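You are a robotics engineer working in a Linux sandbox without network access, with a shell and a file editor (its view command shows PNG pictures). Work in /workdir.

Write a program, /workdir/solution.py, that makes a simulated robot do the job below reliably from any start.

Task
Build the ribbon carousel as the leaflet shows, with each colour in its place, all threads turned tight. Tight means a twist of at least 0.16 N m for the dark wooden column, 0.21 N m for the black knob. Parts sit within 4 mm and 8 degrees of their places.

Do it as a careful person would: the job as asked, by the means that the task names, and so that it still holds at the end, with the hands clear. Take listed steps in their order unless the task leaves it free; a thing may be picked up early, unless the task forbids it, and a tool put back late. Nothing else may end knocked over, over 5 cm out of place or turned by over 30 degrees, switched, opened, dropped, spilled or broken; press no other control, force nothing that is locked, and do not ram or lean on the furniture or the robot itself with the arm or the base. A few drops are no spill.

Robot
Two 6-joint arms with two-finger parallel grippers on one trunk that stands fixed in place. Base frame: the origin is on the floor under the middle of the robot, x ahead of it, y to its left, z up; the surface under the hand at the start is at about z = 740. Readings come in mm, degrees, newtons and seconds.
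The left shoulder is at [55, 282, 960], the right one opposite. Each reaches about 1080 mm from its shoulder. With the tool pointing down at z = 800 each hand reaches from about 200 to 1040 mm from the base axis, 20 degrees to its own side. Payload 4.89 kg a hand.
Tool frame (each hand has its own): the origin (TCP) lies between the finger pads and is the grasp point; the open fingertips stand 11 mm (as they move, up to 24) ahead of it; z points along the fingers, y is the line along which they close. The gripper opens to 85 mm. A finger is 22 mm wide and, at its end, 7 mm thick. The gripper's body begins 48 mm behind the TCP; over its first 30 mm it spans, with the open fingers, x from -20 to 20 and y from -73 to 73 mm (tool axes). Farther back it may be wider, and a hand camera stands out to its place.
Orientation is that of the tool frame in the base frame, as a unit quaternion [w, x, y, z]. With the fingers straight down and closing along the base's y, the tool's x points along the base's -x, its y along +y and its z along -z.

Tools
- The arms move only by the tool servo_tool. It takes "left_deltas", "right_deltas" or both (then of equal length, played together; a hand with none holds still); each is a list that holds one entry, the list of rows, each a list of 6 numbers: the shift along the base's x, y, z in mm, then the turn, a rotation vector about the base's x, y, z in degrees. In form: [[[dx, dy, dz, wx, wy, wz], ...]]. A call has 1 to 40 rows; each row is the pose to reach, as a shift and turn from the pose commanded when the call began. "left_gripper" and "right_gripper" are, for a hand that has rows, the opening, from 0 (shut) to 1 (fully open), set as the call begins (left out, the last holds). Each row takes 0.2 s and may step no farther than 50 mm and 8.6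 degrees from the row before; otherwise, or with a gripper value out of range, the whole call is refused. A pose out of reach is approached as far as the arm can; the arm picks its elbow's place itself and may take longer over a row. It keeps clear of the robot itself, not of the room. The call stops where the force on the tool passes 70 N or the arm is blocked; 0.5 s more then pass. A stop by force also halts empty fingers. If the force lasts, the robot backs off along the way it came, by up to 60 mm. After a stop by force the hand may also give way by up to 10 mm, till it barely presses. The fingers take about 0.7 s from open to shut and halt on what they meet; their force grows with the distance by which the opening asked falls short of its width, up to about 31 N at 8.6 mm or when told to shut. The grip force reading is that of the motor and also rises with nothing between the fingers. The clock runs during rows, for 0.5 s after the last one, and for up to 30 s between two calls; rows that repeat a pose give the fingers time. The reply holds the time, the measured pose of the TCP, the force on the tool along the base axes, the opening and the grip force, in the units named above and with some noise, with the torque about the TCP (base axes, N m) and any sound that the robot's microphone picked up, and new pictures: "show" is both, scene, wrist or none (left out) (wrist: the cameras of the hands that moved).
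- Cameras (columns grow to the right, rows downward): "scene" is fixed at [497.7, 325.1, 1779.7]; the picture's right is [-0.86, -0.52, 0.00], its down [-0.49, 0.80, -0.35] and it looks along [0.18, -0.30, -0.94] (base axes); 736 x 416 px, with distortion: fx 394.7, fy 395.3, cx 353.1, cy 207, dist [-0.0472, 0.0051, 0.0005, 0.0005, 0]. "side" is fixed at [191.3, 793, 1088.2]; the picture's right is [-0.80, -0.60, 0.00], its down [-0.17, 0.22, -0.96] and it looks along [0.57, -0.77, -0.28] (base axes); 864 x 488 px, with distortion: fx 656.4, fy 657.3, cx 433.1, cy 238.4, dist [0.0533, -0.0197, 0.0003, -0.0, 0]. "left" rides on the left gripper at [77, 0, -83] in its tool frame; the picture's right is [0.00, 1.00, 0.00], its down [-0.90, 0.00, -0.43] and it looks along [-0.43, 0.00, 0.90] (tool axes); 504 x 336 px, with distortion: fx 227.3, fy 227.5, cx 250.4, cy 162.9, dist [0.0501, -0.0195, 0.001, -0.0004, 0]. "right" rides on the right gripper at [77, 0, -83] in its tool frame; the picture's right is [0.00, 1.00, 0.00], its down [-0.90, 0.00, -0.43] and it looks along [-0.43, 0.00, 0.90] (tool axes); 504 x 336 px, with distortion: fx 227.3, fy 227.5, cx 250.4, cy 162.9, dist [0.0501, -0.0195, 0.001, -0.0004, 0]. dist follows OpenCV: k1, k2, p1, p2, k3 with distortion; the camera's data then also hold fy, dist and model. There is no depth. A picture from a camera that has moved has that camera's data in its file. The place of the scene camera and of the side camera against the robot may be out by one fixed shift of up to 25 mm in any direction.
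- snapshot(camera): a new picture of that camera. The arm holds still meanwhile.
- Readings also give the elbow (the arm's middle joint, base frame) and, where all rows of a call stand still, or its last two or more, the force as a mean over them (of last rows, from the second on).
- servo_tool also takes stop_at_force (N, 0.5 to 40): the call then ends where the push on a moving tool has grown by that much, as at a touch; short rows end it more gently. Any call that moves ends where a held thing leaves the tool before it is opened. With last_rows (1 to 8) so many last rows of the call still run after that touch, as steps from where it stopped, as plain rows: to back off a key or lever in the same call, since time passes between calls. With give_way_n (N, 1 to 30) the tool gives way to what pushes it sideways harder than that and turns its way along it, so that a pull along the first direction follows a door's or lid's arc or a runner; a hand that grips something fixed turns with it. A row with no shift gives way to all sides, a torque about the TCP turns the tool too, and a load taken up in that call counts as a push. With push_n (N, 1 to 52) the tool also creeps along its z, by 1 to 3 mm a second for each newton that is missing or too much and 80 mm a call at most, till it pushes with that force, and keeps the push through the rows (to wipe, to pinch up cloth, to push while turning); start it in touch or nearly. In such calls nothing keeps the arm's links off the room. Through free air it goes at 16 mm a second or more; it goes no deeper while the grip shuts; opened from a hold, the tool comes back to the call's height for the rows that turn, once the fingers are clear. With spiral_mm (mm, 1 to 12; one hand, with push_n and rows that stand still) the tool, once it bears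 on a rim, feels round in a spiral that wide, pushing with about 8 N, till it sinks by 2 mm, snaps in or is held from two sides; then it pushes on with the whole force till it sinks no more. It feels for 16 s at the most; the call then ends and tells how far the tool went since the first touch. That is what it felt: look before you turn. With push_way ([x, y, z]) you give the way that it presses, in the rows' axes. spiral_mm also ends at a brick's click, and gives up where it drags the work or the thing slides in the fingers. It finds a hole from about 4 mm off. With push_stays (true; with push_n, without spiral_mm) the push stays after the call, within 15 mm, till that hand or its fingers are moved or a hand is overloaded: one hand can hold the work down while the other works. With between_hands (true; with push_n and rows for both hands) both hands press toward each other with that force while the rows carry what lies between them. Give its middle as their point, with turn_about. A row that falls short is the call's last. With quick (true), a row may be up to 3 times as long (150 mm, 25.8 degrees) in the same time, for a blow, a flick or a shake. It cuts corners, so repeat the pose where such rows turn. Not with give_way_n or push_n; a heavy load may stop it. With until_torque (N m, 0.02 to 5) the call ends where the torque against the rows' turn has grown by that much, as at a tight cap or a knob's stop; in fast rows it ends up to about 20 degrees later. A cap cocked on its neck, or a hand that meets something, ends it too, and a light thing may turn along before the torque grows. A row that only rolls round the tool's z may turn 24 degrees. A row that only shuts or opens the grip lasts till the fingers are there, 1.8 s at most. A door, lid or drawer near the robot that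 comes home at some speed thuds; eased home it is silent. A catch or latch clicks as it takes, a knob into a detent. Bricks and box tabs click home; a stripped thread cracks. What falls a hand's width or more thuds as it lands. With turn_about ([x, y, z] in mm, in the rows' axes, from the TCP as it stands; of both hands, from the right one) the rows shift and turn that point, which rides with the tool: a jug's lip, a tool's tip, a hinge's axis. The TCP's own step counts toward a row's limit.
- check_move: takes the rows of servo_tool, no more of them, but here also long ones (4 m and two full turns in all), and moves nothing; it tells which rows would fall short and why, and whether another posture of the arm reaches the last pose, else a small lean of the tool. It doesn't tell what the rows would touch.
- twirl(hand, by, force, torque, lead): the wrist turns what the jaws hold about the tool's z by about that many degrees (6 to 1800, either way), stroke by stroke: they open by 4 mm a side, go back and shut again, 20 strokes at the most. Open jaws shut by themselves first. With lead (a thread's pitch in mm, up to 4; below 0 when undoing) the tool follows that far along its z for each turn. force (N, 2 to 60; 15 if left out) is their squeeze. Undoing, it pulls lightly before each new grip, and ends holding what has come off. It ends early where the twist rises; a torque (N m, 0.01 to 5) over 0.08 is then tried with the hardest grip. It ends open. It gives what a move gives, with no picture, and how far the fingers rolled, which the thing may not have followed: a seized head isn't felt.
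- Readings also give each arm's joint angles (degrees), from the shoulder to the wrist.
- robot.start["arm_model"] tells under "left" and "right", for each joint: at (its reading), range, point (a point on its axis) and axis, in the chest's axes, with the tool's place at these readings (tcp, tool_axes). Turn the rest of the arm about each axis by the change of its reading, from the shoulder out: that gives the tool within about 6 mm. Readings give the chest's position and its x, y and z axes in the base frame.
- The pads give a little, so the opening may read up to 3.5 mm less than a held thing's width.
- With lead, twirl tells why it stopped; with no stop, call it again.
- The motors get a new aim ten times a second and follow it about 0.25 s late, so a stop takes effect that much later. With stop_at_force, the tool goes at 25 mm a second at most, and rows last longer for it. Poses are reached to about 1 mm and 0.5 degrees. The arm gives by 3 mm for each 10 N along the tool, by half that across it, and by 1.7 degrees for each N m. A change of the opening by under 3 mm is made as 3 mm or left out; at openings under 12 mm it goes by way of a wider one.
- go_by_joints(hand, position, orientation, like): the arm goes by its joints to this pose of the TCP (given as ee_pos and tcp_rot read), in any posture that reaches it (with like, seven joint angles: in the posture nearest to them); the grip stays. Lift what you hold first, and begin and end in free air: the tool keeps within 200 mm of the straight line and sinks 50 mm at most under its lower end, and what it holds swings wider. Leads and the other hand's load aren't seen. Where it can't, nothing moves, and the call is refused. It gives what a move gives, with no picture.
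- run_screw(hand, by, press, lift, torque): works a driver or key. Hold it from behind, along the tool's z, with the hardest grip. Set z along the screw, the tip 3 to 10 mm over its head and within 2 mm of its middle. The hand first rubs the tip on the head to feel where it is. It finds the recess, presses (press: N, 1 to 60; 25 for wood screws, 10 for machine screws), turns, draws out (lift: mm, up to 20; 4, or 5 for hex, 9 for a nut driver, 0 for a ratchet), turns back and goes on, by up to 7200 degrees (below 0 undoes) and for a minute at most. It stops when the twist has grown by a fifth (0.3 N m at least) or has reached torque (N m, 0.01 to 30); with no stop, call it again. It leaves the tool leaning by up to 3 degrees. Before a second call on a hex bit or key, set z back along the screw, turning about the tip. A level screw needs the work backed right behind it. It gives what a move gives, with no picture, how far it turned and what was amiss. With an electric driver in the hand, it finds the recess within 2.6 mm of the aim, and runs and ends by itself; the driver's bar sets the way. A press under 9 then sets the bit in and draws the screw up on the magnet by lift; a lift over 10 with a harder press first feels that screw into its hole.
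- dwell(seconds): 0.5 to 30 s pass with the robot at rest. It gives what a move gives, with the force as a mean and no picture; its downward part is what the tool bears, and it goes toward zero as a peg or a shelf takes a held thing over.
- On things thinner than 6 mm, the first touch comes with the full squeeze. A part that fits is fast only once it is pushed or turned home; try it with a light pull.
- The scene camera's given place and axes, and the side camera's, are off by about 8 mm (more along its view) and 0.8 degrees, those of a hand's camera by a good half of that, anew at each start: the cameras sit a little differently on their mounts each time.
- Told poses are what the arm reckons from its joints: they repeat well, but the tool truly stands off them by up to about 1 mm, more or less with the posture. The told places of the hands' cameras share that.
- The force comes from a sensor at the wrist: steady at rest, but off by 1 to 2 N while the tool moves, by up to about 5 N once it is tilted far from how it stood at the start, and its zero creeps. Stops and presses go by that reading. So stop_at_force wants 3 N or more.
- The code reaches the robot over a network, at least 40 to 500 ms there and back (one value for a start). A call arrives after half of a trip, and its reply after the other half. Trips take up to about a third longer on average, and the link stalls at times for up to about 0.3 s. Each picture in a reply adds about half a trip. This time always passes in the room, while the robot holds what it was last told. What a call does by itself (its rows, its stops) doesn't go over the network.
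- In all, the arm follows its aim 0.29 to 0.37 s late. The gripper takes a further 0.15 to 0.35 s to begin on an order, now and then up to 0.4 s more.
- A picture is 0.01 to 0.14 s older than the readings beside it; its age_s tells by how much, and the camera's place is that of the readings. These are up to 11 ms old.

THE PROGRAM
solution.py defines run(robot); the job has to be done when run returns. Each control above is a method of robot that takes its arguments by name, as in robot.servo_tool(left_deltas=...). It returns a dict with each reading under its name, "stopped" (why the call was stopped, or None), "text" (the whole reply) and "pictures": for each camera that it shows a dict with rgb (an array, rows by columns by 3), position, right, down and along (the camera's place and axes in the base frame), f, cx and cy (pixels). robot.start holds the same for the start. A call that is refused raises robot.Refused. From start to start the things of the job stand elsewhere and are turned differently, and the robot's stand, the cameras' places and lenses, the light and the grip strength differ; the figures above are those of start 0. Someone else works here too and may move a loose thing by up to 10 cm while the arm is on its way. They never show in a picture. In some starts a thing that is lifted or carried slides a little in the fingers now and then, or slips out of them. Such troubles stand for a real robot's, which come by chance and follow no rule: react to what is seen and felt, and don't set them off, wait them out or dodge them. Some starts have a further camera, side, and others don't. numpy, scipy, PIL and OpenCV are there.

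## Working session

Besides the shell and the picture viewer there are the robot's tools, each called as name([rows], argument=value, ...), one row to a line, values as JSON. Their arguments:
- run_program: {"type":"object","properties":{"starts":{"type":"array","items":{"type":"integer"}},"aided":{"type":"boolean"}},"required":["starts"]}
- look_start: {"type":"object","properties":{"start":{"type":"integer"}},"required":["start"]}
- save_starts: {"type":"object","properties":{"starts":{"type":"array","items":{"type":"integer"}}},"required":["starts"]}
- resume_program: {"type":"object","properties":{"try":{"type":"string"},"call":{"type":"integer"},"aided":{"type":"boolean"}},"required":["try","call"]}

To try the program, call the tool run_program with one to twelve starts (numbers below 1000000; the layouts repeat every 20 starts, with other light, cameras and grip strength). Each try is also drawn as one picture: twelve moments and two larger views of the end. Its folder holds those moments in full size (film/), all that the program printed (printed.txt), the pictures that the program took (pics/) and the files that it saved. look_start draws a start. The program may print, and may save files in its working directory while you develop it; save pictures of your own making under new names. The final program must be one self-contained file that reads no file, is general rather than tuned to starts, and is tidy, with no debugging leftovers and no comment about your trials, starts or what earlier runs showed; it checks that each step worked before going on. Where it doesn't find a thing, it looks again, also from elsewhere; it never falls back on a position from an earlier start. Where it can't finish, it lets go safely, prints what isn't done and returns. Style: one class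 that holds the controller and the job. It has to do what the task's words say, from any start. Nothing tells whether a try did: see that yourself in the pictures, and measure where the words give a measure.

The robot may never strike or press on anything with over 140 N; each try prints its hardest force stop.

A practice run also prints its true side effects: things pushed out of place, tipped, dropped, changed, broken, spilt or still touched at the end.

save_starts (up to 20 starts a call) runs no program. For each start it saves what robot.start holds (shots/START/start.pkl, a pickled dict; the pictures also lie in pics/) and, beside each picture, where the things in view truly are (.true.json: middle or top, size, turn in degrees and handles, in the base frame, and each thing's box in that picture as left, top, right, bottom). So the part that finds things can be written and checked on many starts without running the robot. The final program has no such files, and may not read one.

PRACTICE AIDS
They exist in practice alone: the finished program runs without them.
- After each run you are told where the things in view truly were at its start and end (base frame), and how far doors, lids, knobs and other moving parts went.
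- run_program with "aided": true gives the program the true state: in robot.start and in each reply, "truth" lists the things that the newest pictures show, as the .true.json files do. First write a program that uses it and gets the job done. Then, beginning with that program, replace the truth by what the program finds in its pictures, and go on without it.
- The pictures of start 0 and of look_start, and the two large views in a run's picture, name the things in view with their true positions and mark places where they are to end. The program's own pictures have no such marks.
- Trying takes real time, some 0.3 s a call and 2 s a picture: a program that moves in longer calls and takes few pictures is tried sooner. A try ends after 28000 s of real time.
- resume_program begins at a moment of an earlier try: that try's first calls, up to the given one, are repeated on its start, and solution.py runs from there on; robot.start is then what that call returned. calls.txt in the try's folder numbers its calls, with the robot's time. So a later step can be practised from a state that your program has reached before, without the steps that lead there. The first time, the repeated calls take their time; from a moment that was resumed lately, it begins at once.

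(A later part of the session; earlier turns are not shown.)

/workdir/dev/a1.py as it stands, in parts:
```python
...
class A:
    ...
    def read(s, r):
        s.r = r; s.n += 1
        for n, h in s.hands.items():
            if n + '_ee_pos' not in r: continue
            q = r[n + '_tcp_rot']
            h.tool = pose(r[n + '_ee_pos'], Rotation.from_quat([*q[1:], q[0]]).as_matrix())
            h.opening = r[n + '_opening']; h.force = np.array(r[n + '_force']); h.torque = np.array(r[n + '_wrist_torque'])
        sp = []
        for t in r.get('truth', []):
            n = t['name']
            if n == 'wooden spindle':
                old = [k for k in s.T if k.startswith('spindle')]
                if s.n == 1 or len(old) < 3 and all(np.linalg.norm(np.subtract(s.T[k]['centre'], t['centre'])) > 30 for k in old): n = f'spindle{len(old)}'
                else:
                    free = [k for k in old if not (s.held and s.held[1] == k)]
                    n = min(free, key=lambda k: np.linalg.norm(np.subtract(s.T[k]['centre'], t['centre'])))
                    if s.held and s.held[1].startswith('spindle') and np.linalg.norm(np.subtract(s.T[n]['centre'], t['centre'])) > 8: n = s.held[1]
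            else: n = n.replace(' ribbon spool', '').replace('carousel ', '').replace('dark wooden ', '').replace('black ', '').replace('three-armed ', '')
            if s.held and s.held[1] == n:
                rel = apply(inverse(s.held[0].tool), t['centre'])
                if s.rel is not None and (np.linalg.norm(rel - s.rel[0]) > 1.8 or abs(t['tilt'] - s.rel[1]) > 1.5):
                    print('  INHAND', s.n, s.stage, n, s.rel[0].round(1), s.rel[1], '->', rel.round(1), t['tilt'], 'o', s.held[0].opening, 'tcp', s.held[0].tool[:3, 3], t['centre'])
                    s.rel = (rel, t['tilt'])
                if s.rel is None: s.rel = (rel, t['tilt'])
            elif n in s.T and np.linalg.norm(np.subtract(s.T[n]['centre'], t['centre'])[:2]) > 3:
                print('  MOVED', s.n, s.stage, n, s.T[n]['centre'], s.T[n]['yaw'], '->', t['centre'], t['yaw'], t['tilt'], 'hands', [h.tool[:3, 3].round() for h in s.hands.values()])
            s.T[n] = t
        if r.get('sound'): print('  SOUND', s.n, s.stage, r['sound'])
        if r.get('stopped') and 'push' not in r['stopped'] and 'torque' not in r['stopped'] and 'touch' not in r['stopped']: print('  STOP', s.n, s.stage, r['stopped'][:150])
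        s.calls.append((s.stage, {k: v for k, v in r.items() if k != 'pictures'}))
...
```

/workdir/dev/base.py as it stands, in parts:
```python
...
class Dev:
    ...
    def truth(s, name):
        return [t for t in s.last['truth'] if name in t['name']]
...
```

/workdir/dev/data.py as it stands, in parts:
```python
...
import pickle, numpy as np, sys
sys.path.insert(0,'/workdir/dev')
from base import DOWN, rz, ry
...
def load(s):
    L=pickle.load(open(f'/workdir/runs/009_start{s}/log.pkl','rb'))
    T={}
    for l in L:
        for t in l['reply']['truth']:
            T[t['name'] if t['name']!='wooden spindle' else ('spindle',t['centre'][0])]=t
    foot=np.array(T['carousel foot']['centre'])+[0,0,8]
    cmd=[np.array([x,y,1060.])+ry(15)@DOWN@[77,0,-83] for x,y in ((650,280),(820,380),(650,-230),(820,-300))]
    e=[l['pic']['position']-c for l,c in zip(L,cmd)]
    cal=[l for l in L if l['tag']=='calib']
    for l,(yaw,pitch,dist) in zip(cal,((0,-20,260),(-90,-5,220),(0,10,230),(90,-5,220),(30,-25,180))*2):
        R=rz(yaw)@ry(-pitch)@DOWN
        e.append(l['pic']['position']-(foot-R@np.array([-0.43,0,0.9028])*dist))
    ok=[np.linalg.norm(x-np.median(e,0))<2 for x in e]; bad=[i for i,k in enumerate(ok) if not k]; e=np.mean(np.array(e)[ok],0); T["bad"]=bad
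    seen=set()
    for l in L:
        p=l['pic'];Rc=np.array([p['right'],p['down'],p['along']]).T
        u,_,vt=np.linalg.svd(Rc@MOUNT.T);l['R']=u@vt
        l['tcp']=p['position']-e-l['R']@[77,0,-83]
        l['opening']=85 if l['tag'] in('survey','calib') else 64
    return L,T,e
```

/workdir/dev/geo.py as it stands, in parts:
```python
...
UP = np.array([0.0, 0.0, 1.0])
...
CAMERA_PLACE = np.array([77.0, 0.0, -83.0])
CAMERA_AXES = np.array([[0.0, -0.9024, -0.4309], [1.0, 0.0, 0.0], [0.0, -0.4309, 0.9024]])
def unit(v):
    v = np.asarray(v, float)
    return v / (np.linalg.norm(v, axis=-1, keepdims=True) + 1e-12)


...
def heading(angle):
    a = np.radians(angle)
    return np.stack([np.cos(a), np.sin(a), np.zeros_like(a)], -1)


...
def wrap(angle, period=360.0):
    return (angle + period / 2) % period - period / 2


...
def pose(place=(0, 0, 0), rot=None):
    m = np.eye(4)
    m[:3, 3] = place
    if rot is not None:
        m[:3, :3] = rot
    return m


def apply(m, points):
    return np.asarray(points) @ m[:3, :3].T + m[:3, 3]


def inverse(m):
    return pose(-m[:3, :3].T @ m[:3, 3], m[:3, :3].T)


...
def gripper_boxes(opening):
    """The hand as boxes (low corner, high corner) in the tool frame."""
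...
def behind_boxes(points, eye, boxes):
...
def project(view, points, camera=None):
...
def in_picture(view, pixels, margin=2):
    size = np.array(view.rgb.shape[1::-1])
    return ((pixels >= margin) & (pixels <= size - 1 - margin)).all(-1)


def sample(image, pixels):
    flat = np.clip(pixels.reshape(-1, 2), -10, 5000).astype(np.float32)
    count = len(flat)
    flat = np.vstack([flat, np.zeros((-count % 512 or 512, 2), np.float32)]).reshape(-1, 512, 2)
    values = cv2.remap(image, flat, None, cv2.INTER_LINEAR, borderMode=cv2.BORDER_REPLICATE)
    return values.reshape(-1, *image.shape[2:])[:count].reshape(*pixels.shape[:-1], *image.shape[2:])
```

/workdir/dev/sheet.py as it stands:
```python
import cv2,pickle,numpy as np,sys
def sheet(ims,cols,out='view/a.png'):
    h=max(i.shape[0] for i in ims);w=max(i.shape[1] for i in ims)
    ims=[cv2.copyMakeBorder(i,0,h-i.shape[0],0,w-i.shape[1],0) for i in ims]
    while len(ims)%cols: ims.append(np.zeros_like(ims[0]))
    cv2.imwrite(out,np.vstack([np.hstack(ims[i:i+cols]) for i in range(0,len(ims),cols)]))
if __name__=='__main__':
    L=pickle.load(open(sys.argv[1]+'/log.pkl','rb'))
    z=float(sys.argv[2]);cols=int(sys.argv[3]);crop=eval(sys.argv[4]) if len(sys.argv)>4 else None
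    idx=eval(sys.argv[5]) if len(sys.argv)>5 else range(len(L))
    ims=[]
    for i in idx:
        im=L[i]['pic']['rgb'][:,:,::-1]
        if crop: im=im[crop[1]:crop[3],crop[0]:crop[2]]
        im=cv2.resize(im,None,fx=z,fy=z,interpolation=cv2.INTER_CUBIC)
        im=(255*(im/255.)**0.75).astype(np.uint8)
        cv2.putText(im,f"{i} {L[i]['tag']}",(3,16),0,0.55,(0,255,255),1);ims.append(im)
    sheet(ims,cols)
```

```bash
cd /workdir
python - <<'EOF'
import pickle
L=pickle.load(open('runs/011_start41/log.pkl','rb'))
print([(i,l['tag']) for i,l in enumerate(L) if any(k in l['tag'] for k in ('column','spindle1','teal','cover','knob'))])
EOF
python dev/sheet.py runs/011_start41 1 3 "(0,0,504,336)" "[6,7,8,20,21,22,62,63,64,90,91,92,97,98,99]"
```

```text
[(2, 'column v1'), (3, 'column v2'), (4, 'column gripped'), (5, 'column lifted'), (6, 'column target'), (7, 'column over'), (8, 'column placed'), (16, 'spindle1 v1'), (17, 'spindle1 v2'), (18, 'spindle1 gripped'), (19, 'spindle1 lifted'), (20, 'spindle1 target'), (21, 'spindle1 over'), (22, 'spindle1 placed'), (58, 'teal v1'), (59, 'teal v2'), (60, 'teal gripped'), (61, 'teal lifted'), (62, 'teal target'), (63, 'teal over'), (64, 'teal placed'), (86, 'cover v1'), (87, 'cover v2'), (88, 'cover gripped'), (89, 'cover lifted'), (90, 'cover target'), (91, 'cover over'), (92, 'cover placed'), (93, 'knob v1'), (94, 'knob v2'), (95, 'knob gripped'), (96, 'knob lifted'), (97, 'knob target'), (98, 'knob over'), (99, 'knob placed')]
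```

View /workdir/view/a.png

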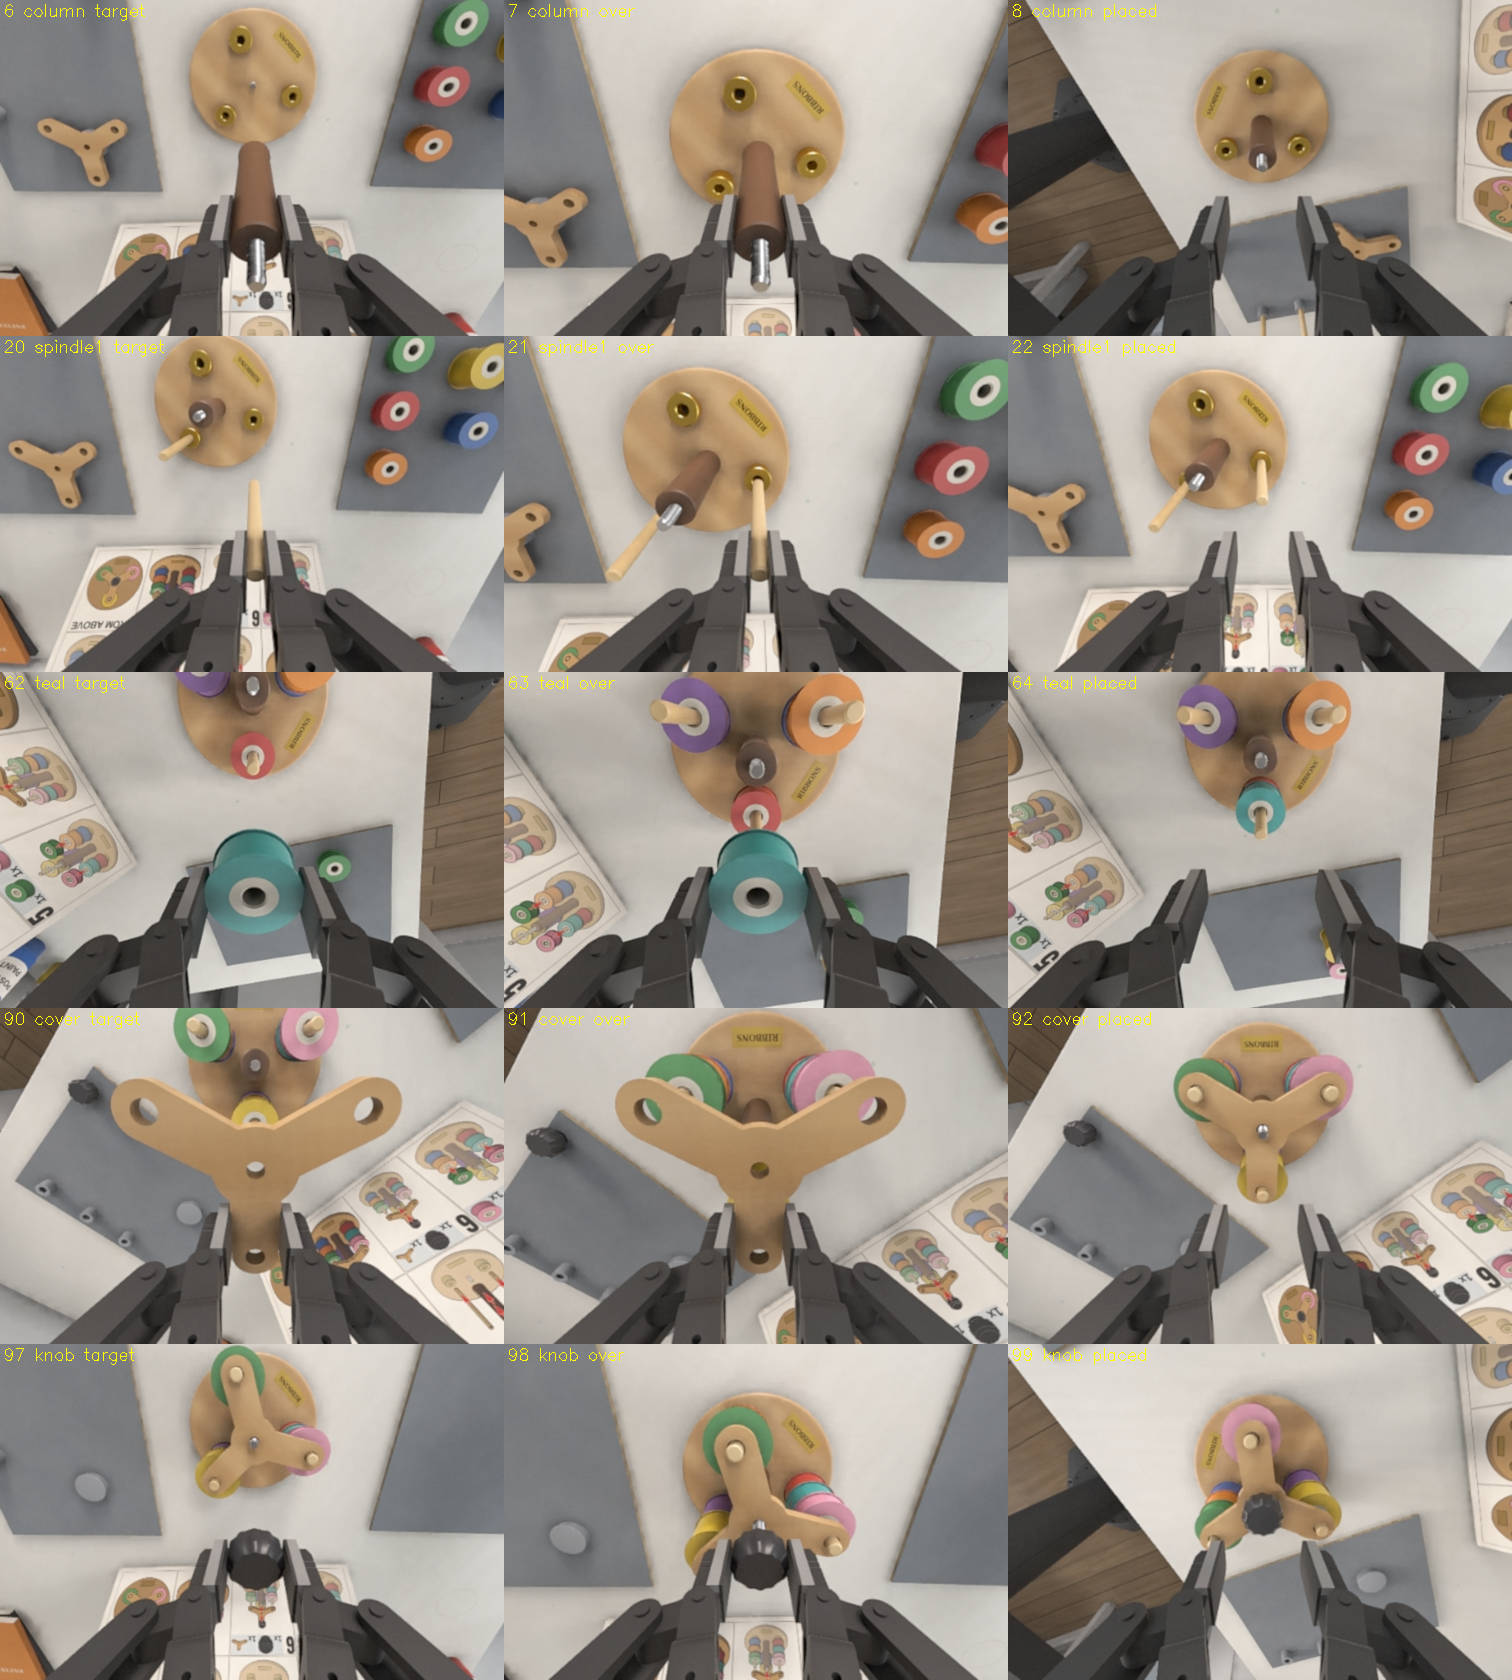

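```bash
cd /workdir && cat > dev/ds.py <<'EOF'
"""Datasets as lists of views with truth (normalised names)."""
import sys, pickle, numpy as np
sys.path.insert(0, '/workdir/dev')
from geo import *
import data
def short(n):
    return n.replace(' ribbon spool', '').replace('carousel ', '').replace('dark wooden ', '').replace('black ', '').replace('three-armed ', '')
def view(p, tool, opening, **kw):
    return Record(rgb=p['rgb'], focal=np.array([p['f'], p['fy']]), centre=np.array([p['cx'], p['cy']]), dist=p['dist'], tool=tool, camera=tool @ pose(CAMERA_PLACE, CAMERA_AXES), opening=opening, told=np.array(p['position']), **kw)
def d9(s):
    L, T, e = data.load(s); TT = {}
    for k, t in T.items():
        if k == 'bad': continue
        TT[short(k) if isinstance(k, str) else 'spindle%d' % sum(x.startswith('spindle') for x in TT)] = t
    return [view(l['pic'], pose(l['tcp'], l['R']), l['opening'], tag=short(l['tag']), cam=l['cam'], truth=TT, held=None) for l in L]
def d11(s, run='011'):
    L = pickle.load(open(f'/workdir/runs/{run}_start{s}/log.pkl', 'rb'))
    return [view(l['pic'], l['tool'], l['opening'], tag=l['tag'], cam=l['cam'], truth=l['truth'], held=l['held']) for l in L]
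S9 = range(20, 32); S11 = (32, 33, 34, 35, 36, 37, 38, 40, 41, 42, 43, 45)
EOF
cat > dev/t2.py <<'EOF'
from ds import *
from collections import defaultdict
def white(v):
    px = v.rgb[::3, ::3].reshape(-1, 3).astype(float); val = px.max(1); sat = 1 - px.min(1) / (val + 1)
    k = (sat < 0.22) & (val > np.percentile(val, 60))
    return np.median(px[k], 0)
st = defaultdict(list); W = []
def ring(r, z, n=12): return np.c_[r * heading(np.arange(n) * 360 / n)[:, :2], np.full(n, z)]
for f, S in ((d9, S9), (d11, S11)):
  for s in S:
    V = f(s)
    w = {c: np.mean([white(v) for v in V if v.cam == c and v.tag == 'survey'], 0) for c in ('left', 'right')}
    W.append([w['left'].round(), w['right'].round(), np.percentile([white(v)[1] / w[v.cam][1] for v in V], [0, 100]).round(2)])
    for v in V:
        if not (f is d9 or v.tag.endswith(('v1', 'v2', 'survey'))): continue
        im = cv2.cvtColor((v.rgb / w[v.cam]).astype(np.float32), cv2.COLOR_RGB2HSV)
        for n, t in v.truth.items():
            if t['tilt'] > 2 or 'board' in n or 'door' in n: continue
            if f is d11 and not v.tag.startswith((n, 'survey')): continue
            c = np.array([*t['centre'][:2], t['foot_top_z'][1]]); toward = unit((v.camera[:3, 3] - c) * [1, 1, 0]); steep = abs(unit(v.camera[:3, 3] - c)[2])
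            P = {}
            if n == 'foot':
                P['foot'] = c + ring(30, -16); P['brass'] = np.vstack([c + 54 * heading(t['yaw'] + 90 + k * 120) + ring(9.5, 0, 6) for k in range(3)]); P['plate'] = c - 16 * UP + 62 * heading(t['yaw'] - 90 + np.arange(-12, 13, 3))
            elif n == 'cover': P['cover'] = np.vstack([c - 13.6 * heading(t['yaw'] + 90) + r * heading(t['yaw'] + 90 + np.arange(3) * 120) for r in (15, 28, 38)])
            elif n == 'column':
                if steep < 0.95: P['column'] = c + 14 * toward - np.outer([40, 60, 80, 100], UP)
            elif n.startswith('spindle'):
                if steep < 0.95: P['spindle'] = c + 5 * toward - np.outer([10, 30, 60, 80], UP)
            elif n == 'knob': P['knob'] = c + ring(8, 0)
            else:
                P[n] = c + ring(18, 0); P['ring'] = c + ring(9.3, 0)
                if steep < 0.8: P[n + ' side'] = c + 22 * toward - np.outer([0.4, 0.6], UP) * t['size'][2]
            for k, p in P.items():
                uv = project(v, p); ok = in_picture(v, uv) & ~behind_boxes(apply(inverse(v.tool), p), CAMERA_PLACE, gripper_boxes(v.opening))
                if ok.all() and np.linalg.norm(v.camera[:3, 3] - c) < 420: st[k].append(np.median(np.c_[wrap(sample(im, uv)[:, :1] - 100) + 100 if k in ('red', 'red side', 'orange', 'column') else sample(im, uv)[:, :1], sample(im, uv)[:, 1:]], 0))
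for w in W: print(*w)
for k in sorted(st):
    a = np.percentile(st[k], [0.5, 5, 50, 95, 99.5], axis=0); print(f'{k:12s}', len(st[k]), 'H', a[:, 0].round(), 'S', a[:, 1].round(2), 'V', a[:, 2].round(2))
EOF
cd dev && python t2.py
```

```text
Traceback (most recent call last):
  File "/workdir/dev/t2.py", line 18, in <module>
    if t['tilt'] > 2 or 'board' in n or 'door' in n: continue
       ~^^^^^^^^
KeyError: 'tilt'
```

```bash
cd /workdir/dev && sed -i "s/if t\['tilt'\] > 2 or/if t.get('tilt', 9) > 2 or/" t2.py && python t2.py
```

```text
[172. 177. 173.] [158. 163. 156.] [0.76 1.17]
[176. 176. 173.] [161. 158. 155.] [0.86 1.13]
[194. 190. 183.] [218. 206. 192.] [0.88 1.08]
[156. 150. 140.] [167. 161. 150.] [0.88 1.13]
[162. 158. 152.] [164. 164. 162.] [0.87 1.1 ]
[156. 153. 148.] [169. 171. 164.] [0.88 1.1 ]
[178. 174. 168.] [169. 166. 160.] [0.8  1.11]
[188. 184. 170.] [188. 182. 170.] [0.85 1.2 ]
[140. 149. 148.] [142. 144. 147.] [0.89 1.18]
[175. 168. 151.] [170. 158. 148.] [0.91 1.11]
[153. 150. 146.] [144. 152. 156.] [0.78 1.1 ]
[162. 164. 164.] [171. 174. 176.] [0.81 1.07]
[168. 172. 170.] [173. 174. 171.] [0.56 1.12]
[187. 186. 178.] [178. 180. 178.] [0.54 1.14]
[164. 169. 164.] [130. 142. 143.] [0.57 1.17]
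[190. 181. 173.] [148. 153. 152.] [0.7  1.19]
[154. 147. 138.] [136. 134. 127.] [0.52 1.15]
[156. 149. 141.] [150. 149. 144.] [0.61 1.21]
[164. 167. 160.] [167. 173. 165.] [0.57 1.16]
[173. 181. 183.] [190. 176. 169.] [0.75 1.19]
[187. 181. 171.] [194. 187. 177.] [0.57 1.12]
[160. 163. 163.] [161. 158. 156.] [0.61 1.27]
[144. 147. 149.] [163. 166. 168.] [0.69 1.2 ]
[175. 174. 170.] [168. 165. 160.] [0.6  1.21]
blue         86 H [220. 220. 220. 221. 221.] S [0.24 0.51 0.59 0.61 0.62] V [0.6  0.66 0.78 0.96 1.04]
blue side    21 H [219. 219. 221. 222. 240.] S [0.37 0.58 0.73 0.77 0.8 ] V [0.19 0.29 0.41 0.63 0.67]
brass        122 H [33. 38. 41. 42. 44.] S [0.61 0.66 0.73 0.77 0.79] V [0.5  0.55 0.64 0.88 0.98]
column       73 H [15. 18. 21. 23. 24.] S [0.34 0.36 0.44 0.49 0.5 ] V [0.25 0.26 0.31 0.48 0.54]
cover        82 H [29. 29. 30. 32. 32.] S [0.42 0.45 0.48 0.5  0.51] V [0.64 0.77 0.87 0.94 0.98]
foot         125 H [29. 30. 31. 32. 33.] S [0.42 0.43 0.47 0.49 0.5 ] V [0.6  0.67 0.83 0.94 0.97]
green        40 H [128. 129. 131. 134. 135.] S [0.28 0.33 0.42 0.45 0.45] V [0.48 0.52 0.64 0.83 0.85]
green side   23 H [ 85. 123. 128. 133. 135.] S [0.18 0.44 0.53 0.6  0.62] V [0.17 0.19 0.29 0.47 0.51]
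knob         89 H [ 29. 214. 236. 280. 305.] S [0.03 0.04 0.06 0.1  0.33] V [0.19 0.21 0.25 0.37 0.7 ]
orange       65 H [23. 24. 25. 26. 27.] S [0.39 0.53 0.69 0.71 0.72] V [0.76 0.83 0.99 1.13 1.15]
orange side  36 H [ 22.  23.  24.  25. 205.] S [0.16 0.74 0.82 0.86 0.9 ] V [0.3  0.34 0.48 0.76 0.81]
pink         74 H [236. 329. 334. 336. 337.] S [0.15 0.25 0.33 0.35 0.35] V [0.65 0.82 0.99 1.15 1.17]
pink side    23 H [331. 332. 336. 340. 341.] S [0.32 0.33 0.41 0.44 0.44] V [0.39 0.4  0.5  0.85 1.03]
plate        134 H [31. 32. 40. 42. 42.] S [0.32 0.38 0.61 0.68 0.74] V [0.45 0.58 0.8  0.99 1.06]
purple       47 H [158. 261. 266. 268. 268.] S [0.2  0.32 0.42 0.44 0.46] V [0.56 0.56 0.72 0.9  1.01]
purple side  18 H [261. 262. 267. 270. 270.] S [0.45 0.45 0.55 0.57 0.59] V [0.28 0.31 0.39 0.55 0.61]
red          93 H [ -2.  -2.  -0.  50. 116.] S [0.14 0.39 0.6  0.62 0.63] V [0.6  0.66 0.83 0.96 0.99]
red side     61 H [-23.  -7.  30. 194. 218.] S [0.45 0.68 0.73 0.77 0.8 ] V [0.25 0.31 0.43 0.61 0.79]
ribbon leaflet side 1 H [35. 35. 35. 35. 35.] S [0.28 0.28 0.28 0.28 0.28] V [0.87 0.87 0.87 0.87 0.87]
ring         537 H [ 11.  23.  47. 265. 335.] S [0.02 0.03 0.07 0.37 0.56] V [0.57 0.73 0.96 1.17 1.27]
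spindle      235 H [ 32.  34.  36.  38. 170.] S [0.06 0.18 0.35 0.41 0.44] V [0.48 0.63 0.86 1.03 1.18]
teal         25 H [183. 183. 184. 186. 187.] S [0.47 0.48 0.58 0.6  0.61] V [0.52 0.59 0.72 0.87 0.95]
teal side    3 H [182. 182. 183. 186. 186.] S [0.65 0.66 0.74 0.76 0.76] V [0.32 0.32 0.35 0.36 0.36]
yellow       69 H [45. 46. 47. 48. 48.] S [0.2  0.58 0.67 0.69 0.7 ] V [0.72 0.8  0.96 1.18 1.25]
yellow side  25 H [41. 42. 45. 47. 48.] S [0.66 0.75 0.81 0.86 0.86] V [0.4  0.41 0.52 0.72 0.84]
```

```bash
cd /workdir/dev && cat > z.py <<'EOF'
from ds import *
from sheet import sheet
def crop(v, p, half=45, zoom=4, draw=None, gamma=0.8, label=None):
    c = project(v, np.array(p, float)).round().astype(int) if len(p) == 3 else np.array(p)
    im = cv2.copyMakeBorder(v.rgb[:, :, ::-1], 400, 400, 400, 400, 0); c = np.clip(c, -200, 700)
    im = im[c[1] + 400 - half:c[1] + 400 + half, c[0] + 400 - half:c[0] + 400 + half]
    im = (255 * (cv2.resize(im, None, fx=zoom, fy=zoom, interpolation=cv2.INTER_CUBIC) / 255.) ** gamma).astype(np.uint8)
    for pts, col in draw or []:
        for q in (np.reshape(pts, (-1, 2)) - c + half + 0.5) * zoom - 0.5:
            if abs(q).max() < 3000: cv2.circle(im, tuple((q * 8).round().astype(int)), 8, col, -1, cv2.LINE_AA, 3)
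    if label: cv2.putText(im, label, (3, 14), 0, 0.45, (0, 255, 255), 1)
    return im
if __name__ == '__main__':
    ims = []
    for s in (41, 36):
        V = {v.tag: v for v in d11(s)}
        def at(v, n, z=None): t = v.truth[n]; return [*t['centre'][:2], z or t['foot_top_z'][1]]
        v = V['column over']; f = v.truth['foot']
        ims += [crop(v, np.array(at(v, 'foot', 765)) + [-60, 0, 0])]
        v = V['spindle1 v2']; ims += [crop(v, at(v, 'spindle1', 850))]
        v = V['red placed']; ims += [crop(v, np.array(at(v, 'red', 860)))]
        v = V['knob v2']; ims += [crop(v, at(v, 'knob'))]
        v = V['knob target']; ims += [crop(v, at(v, 'foot', 880))]
        v = V['knob lifted']; ims += [crop(v, at(v, 'knob'))]
        v = V['column v2']; ims += [crop(v, at(v, 'column', 850))]
        v = V['cover target']; ims += [crop(v, at(v, 'green', 880))]
    sheet(ims, 4, '/workdir/view/a.png')
EOF
python z.py
```

```text
(no output)
```

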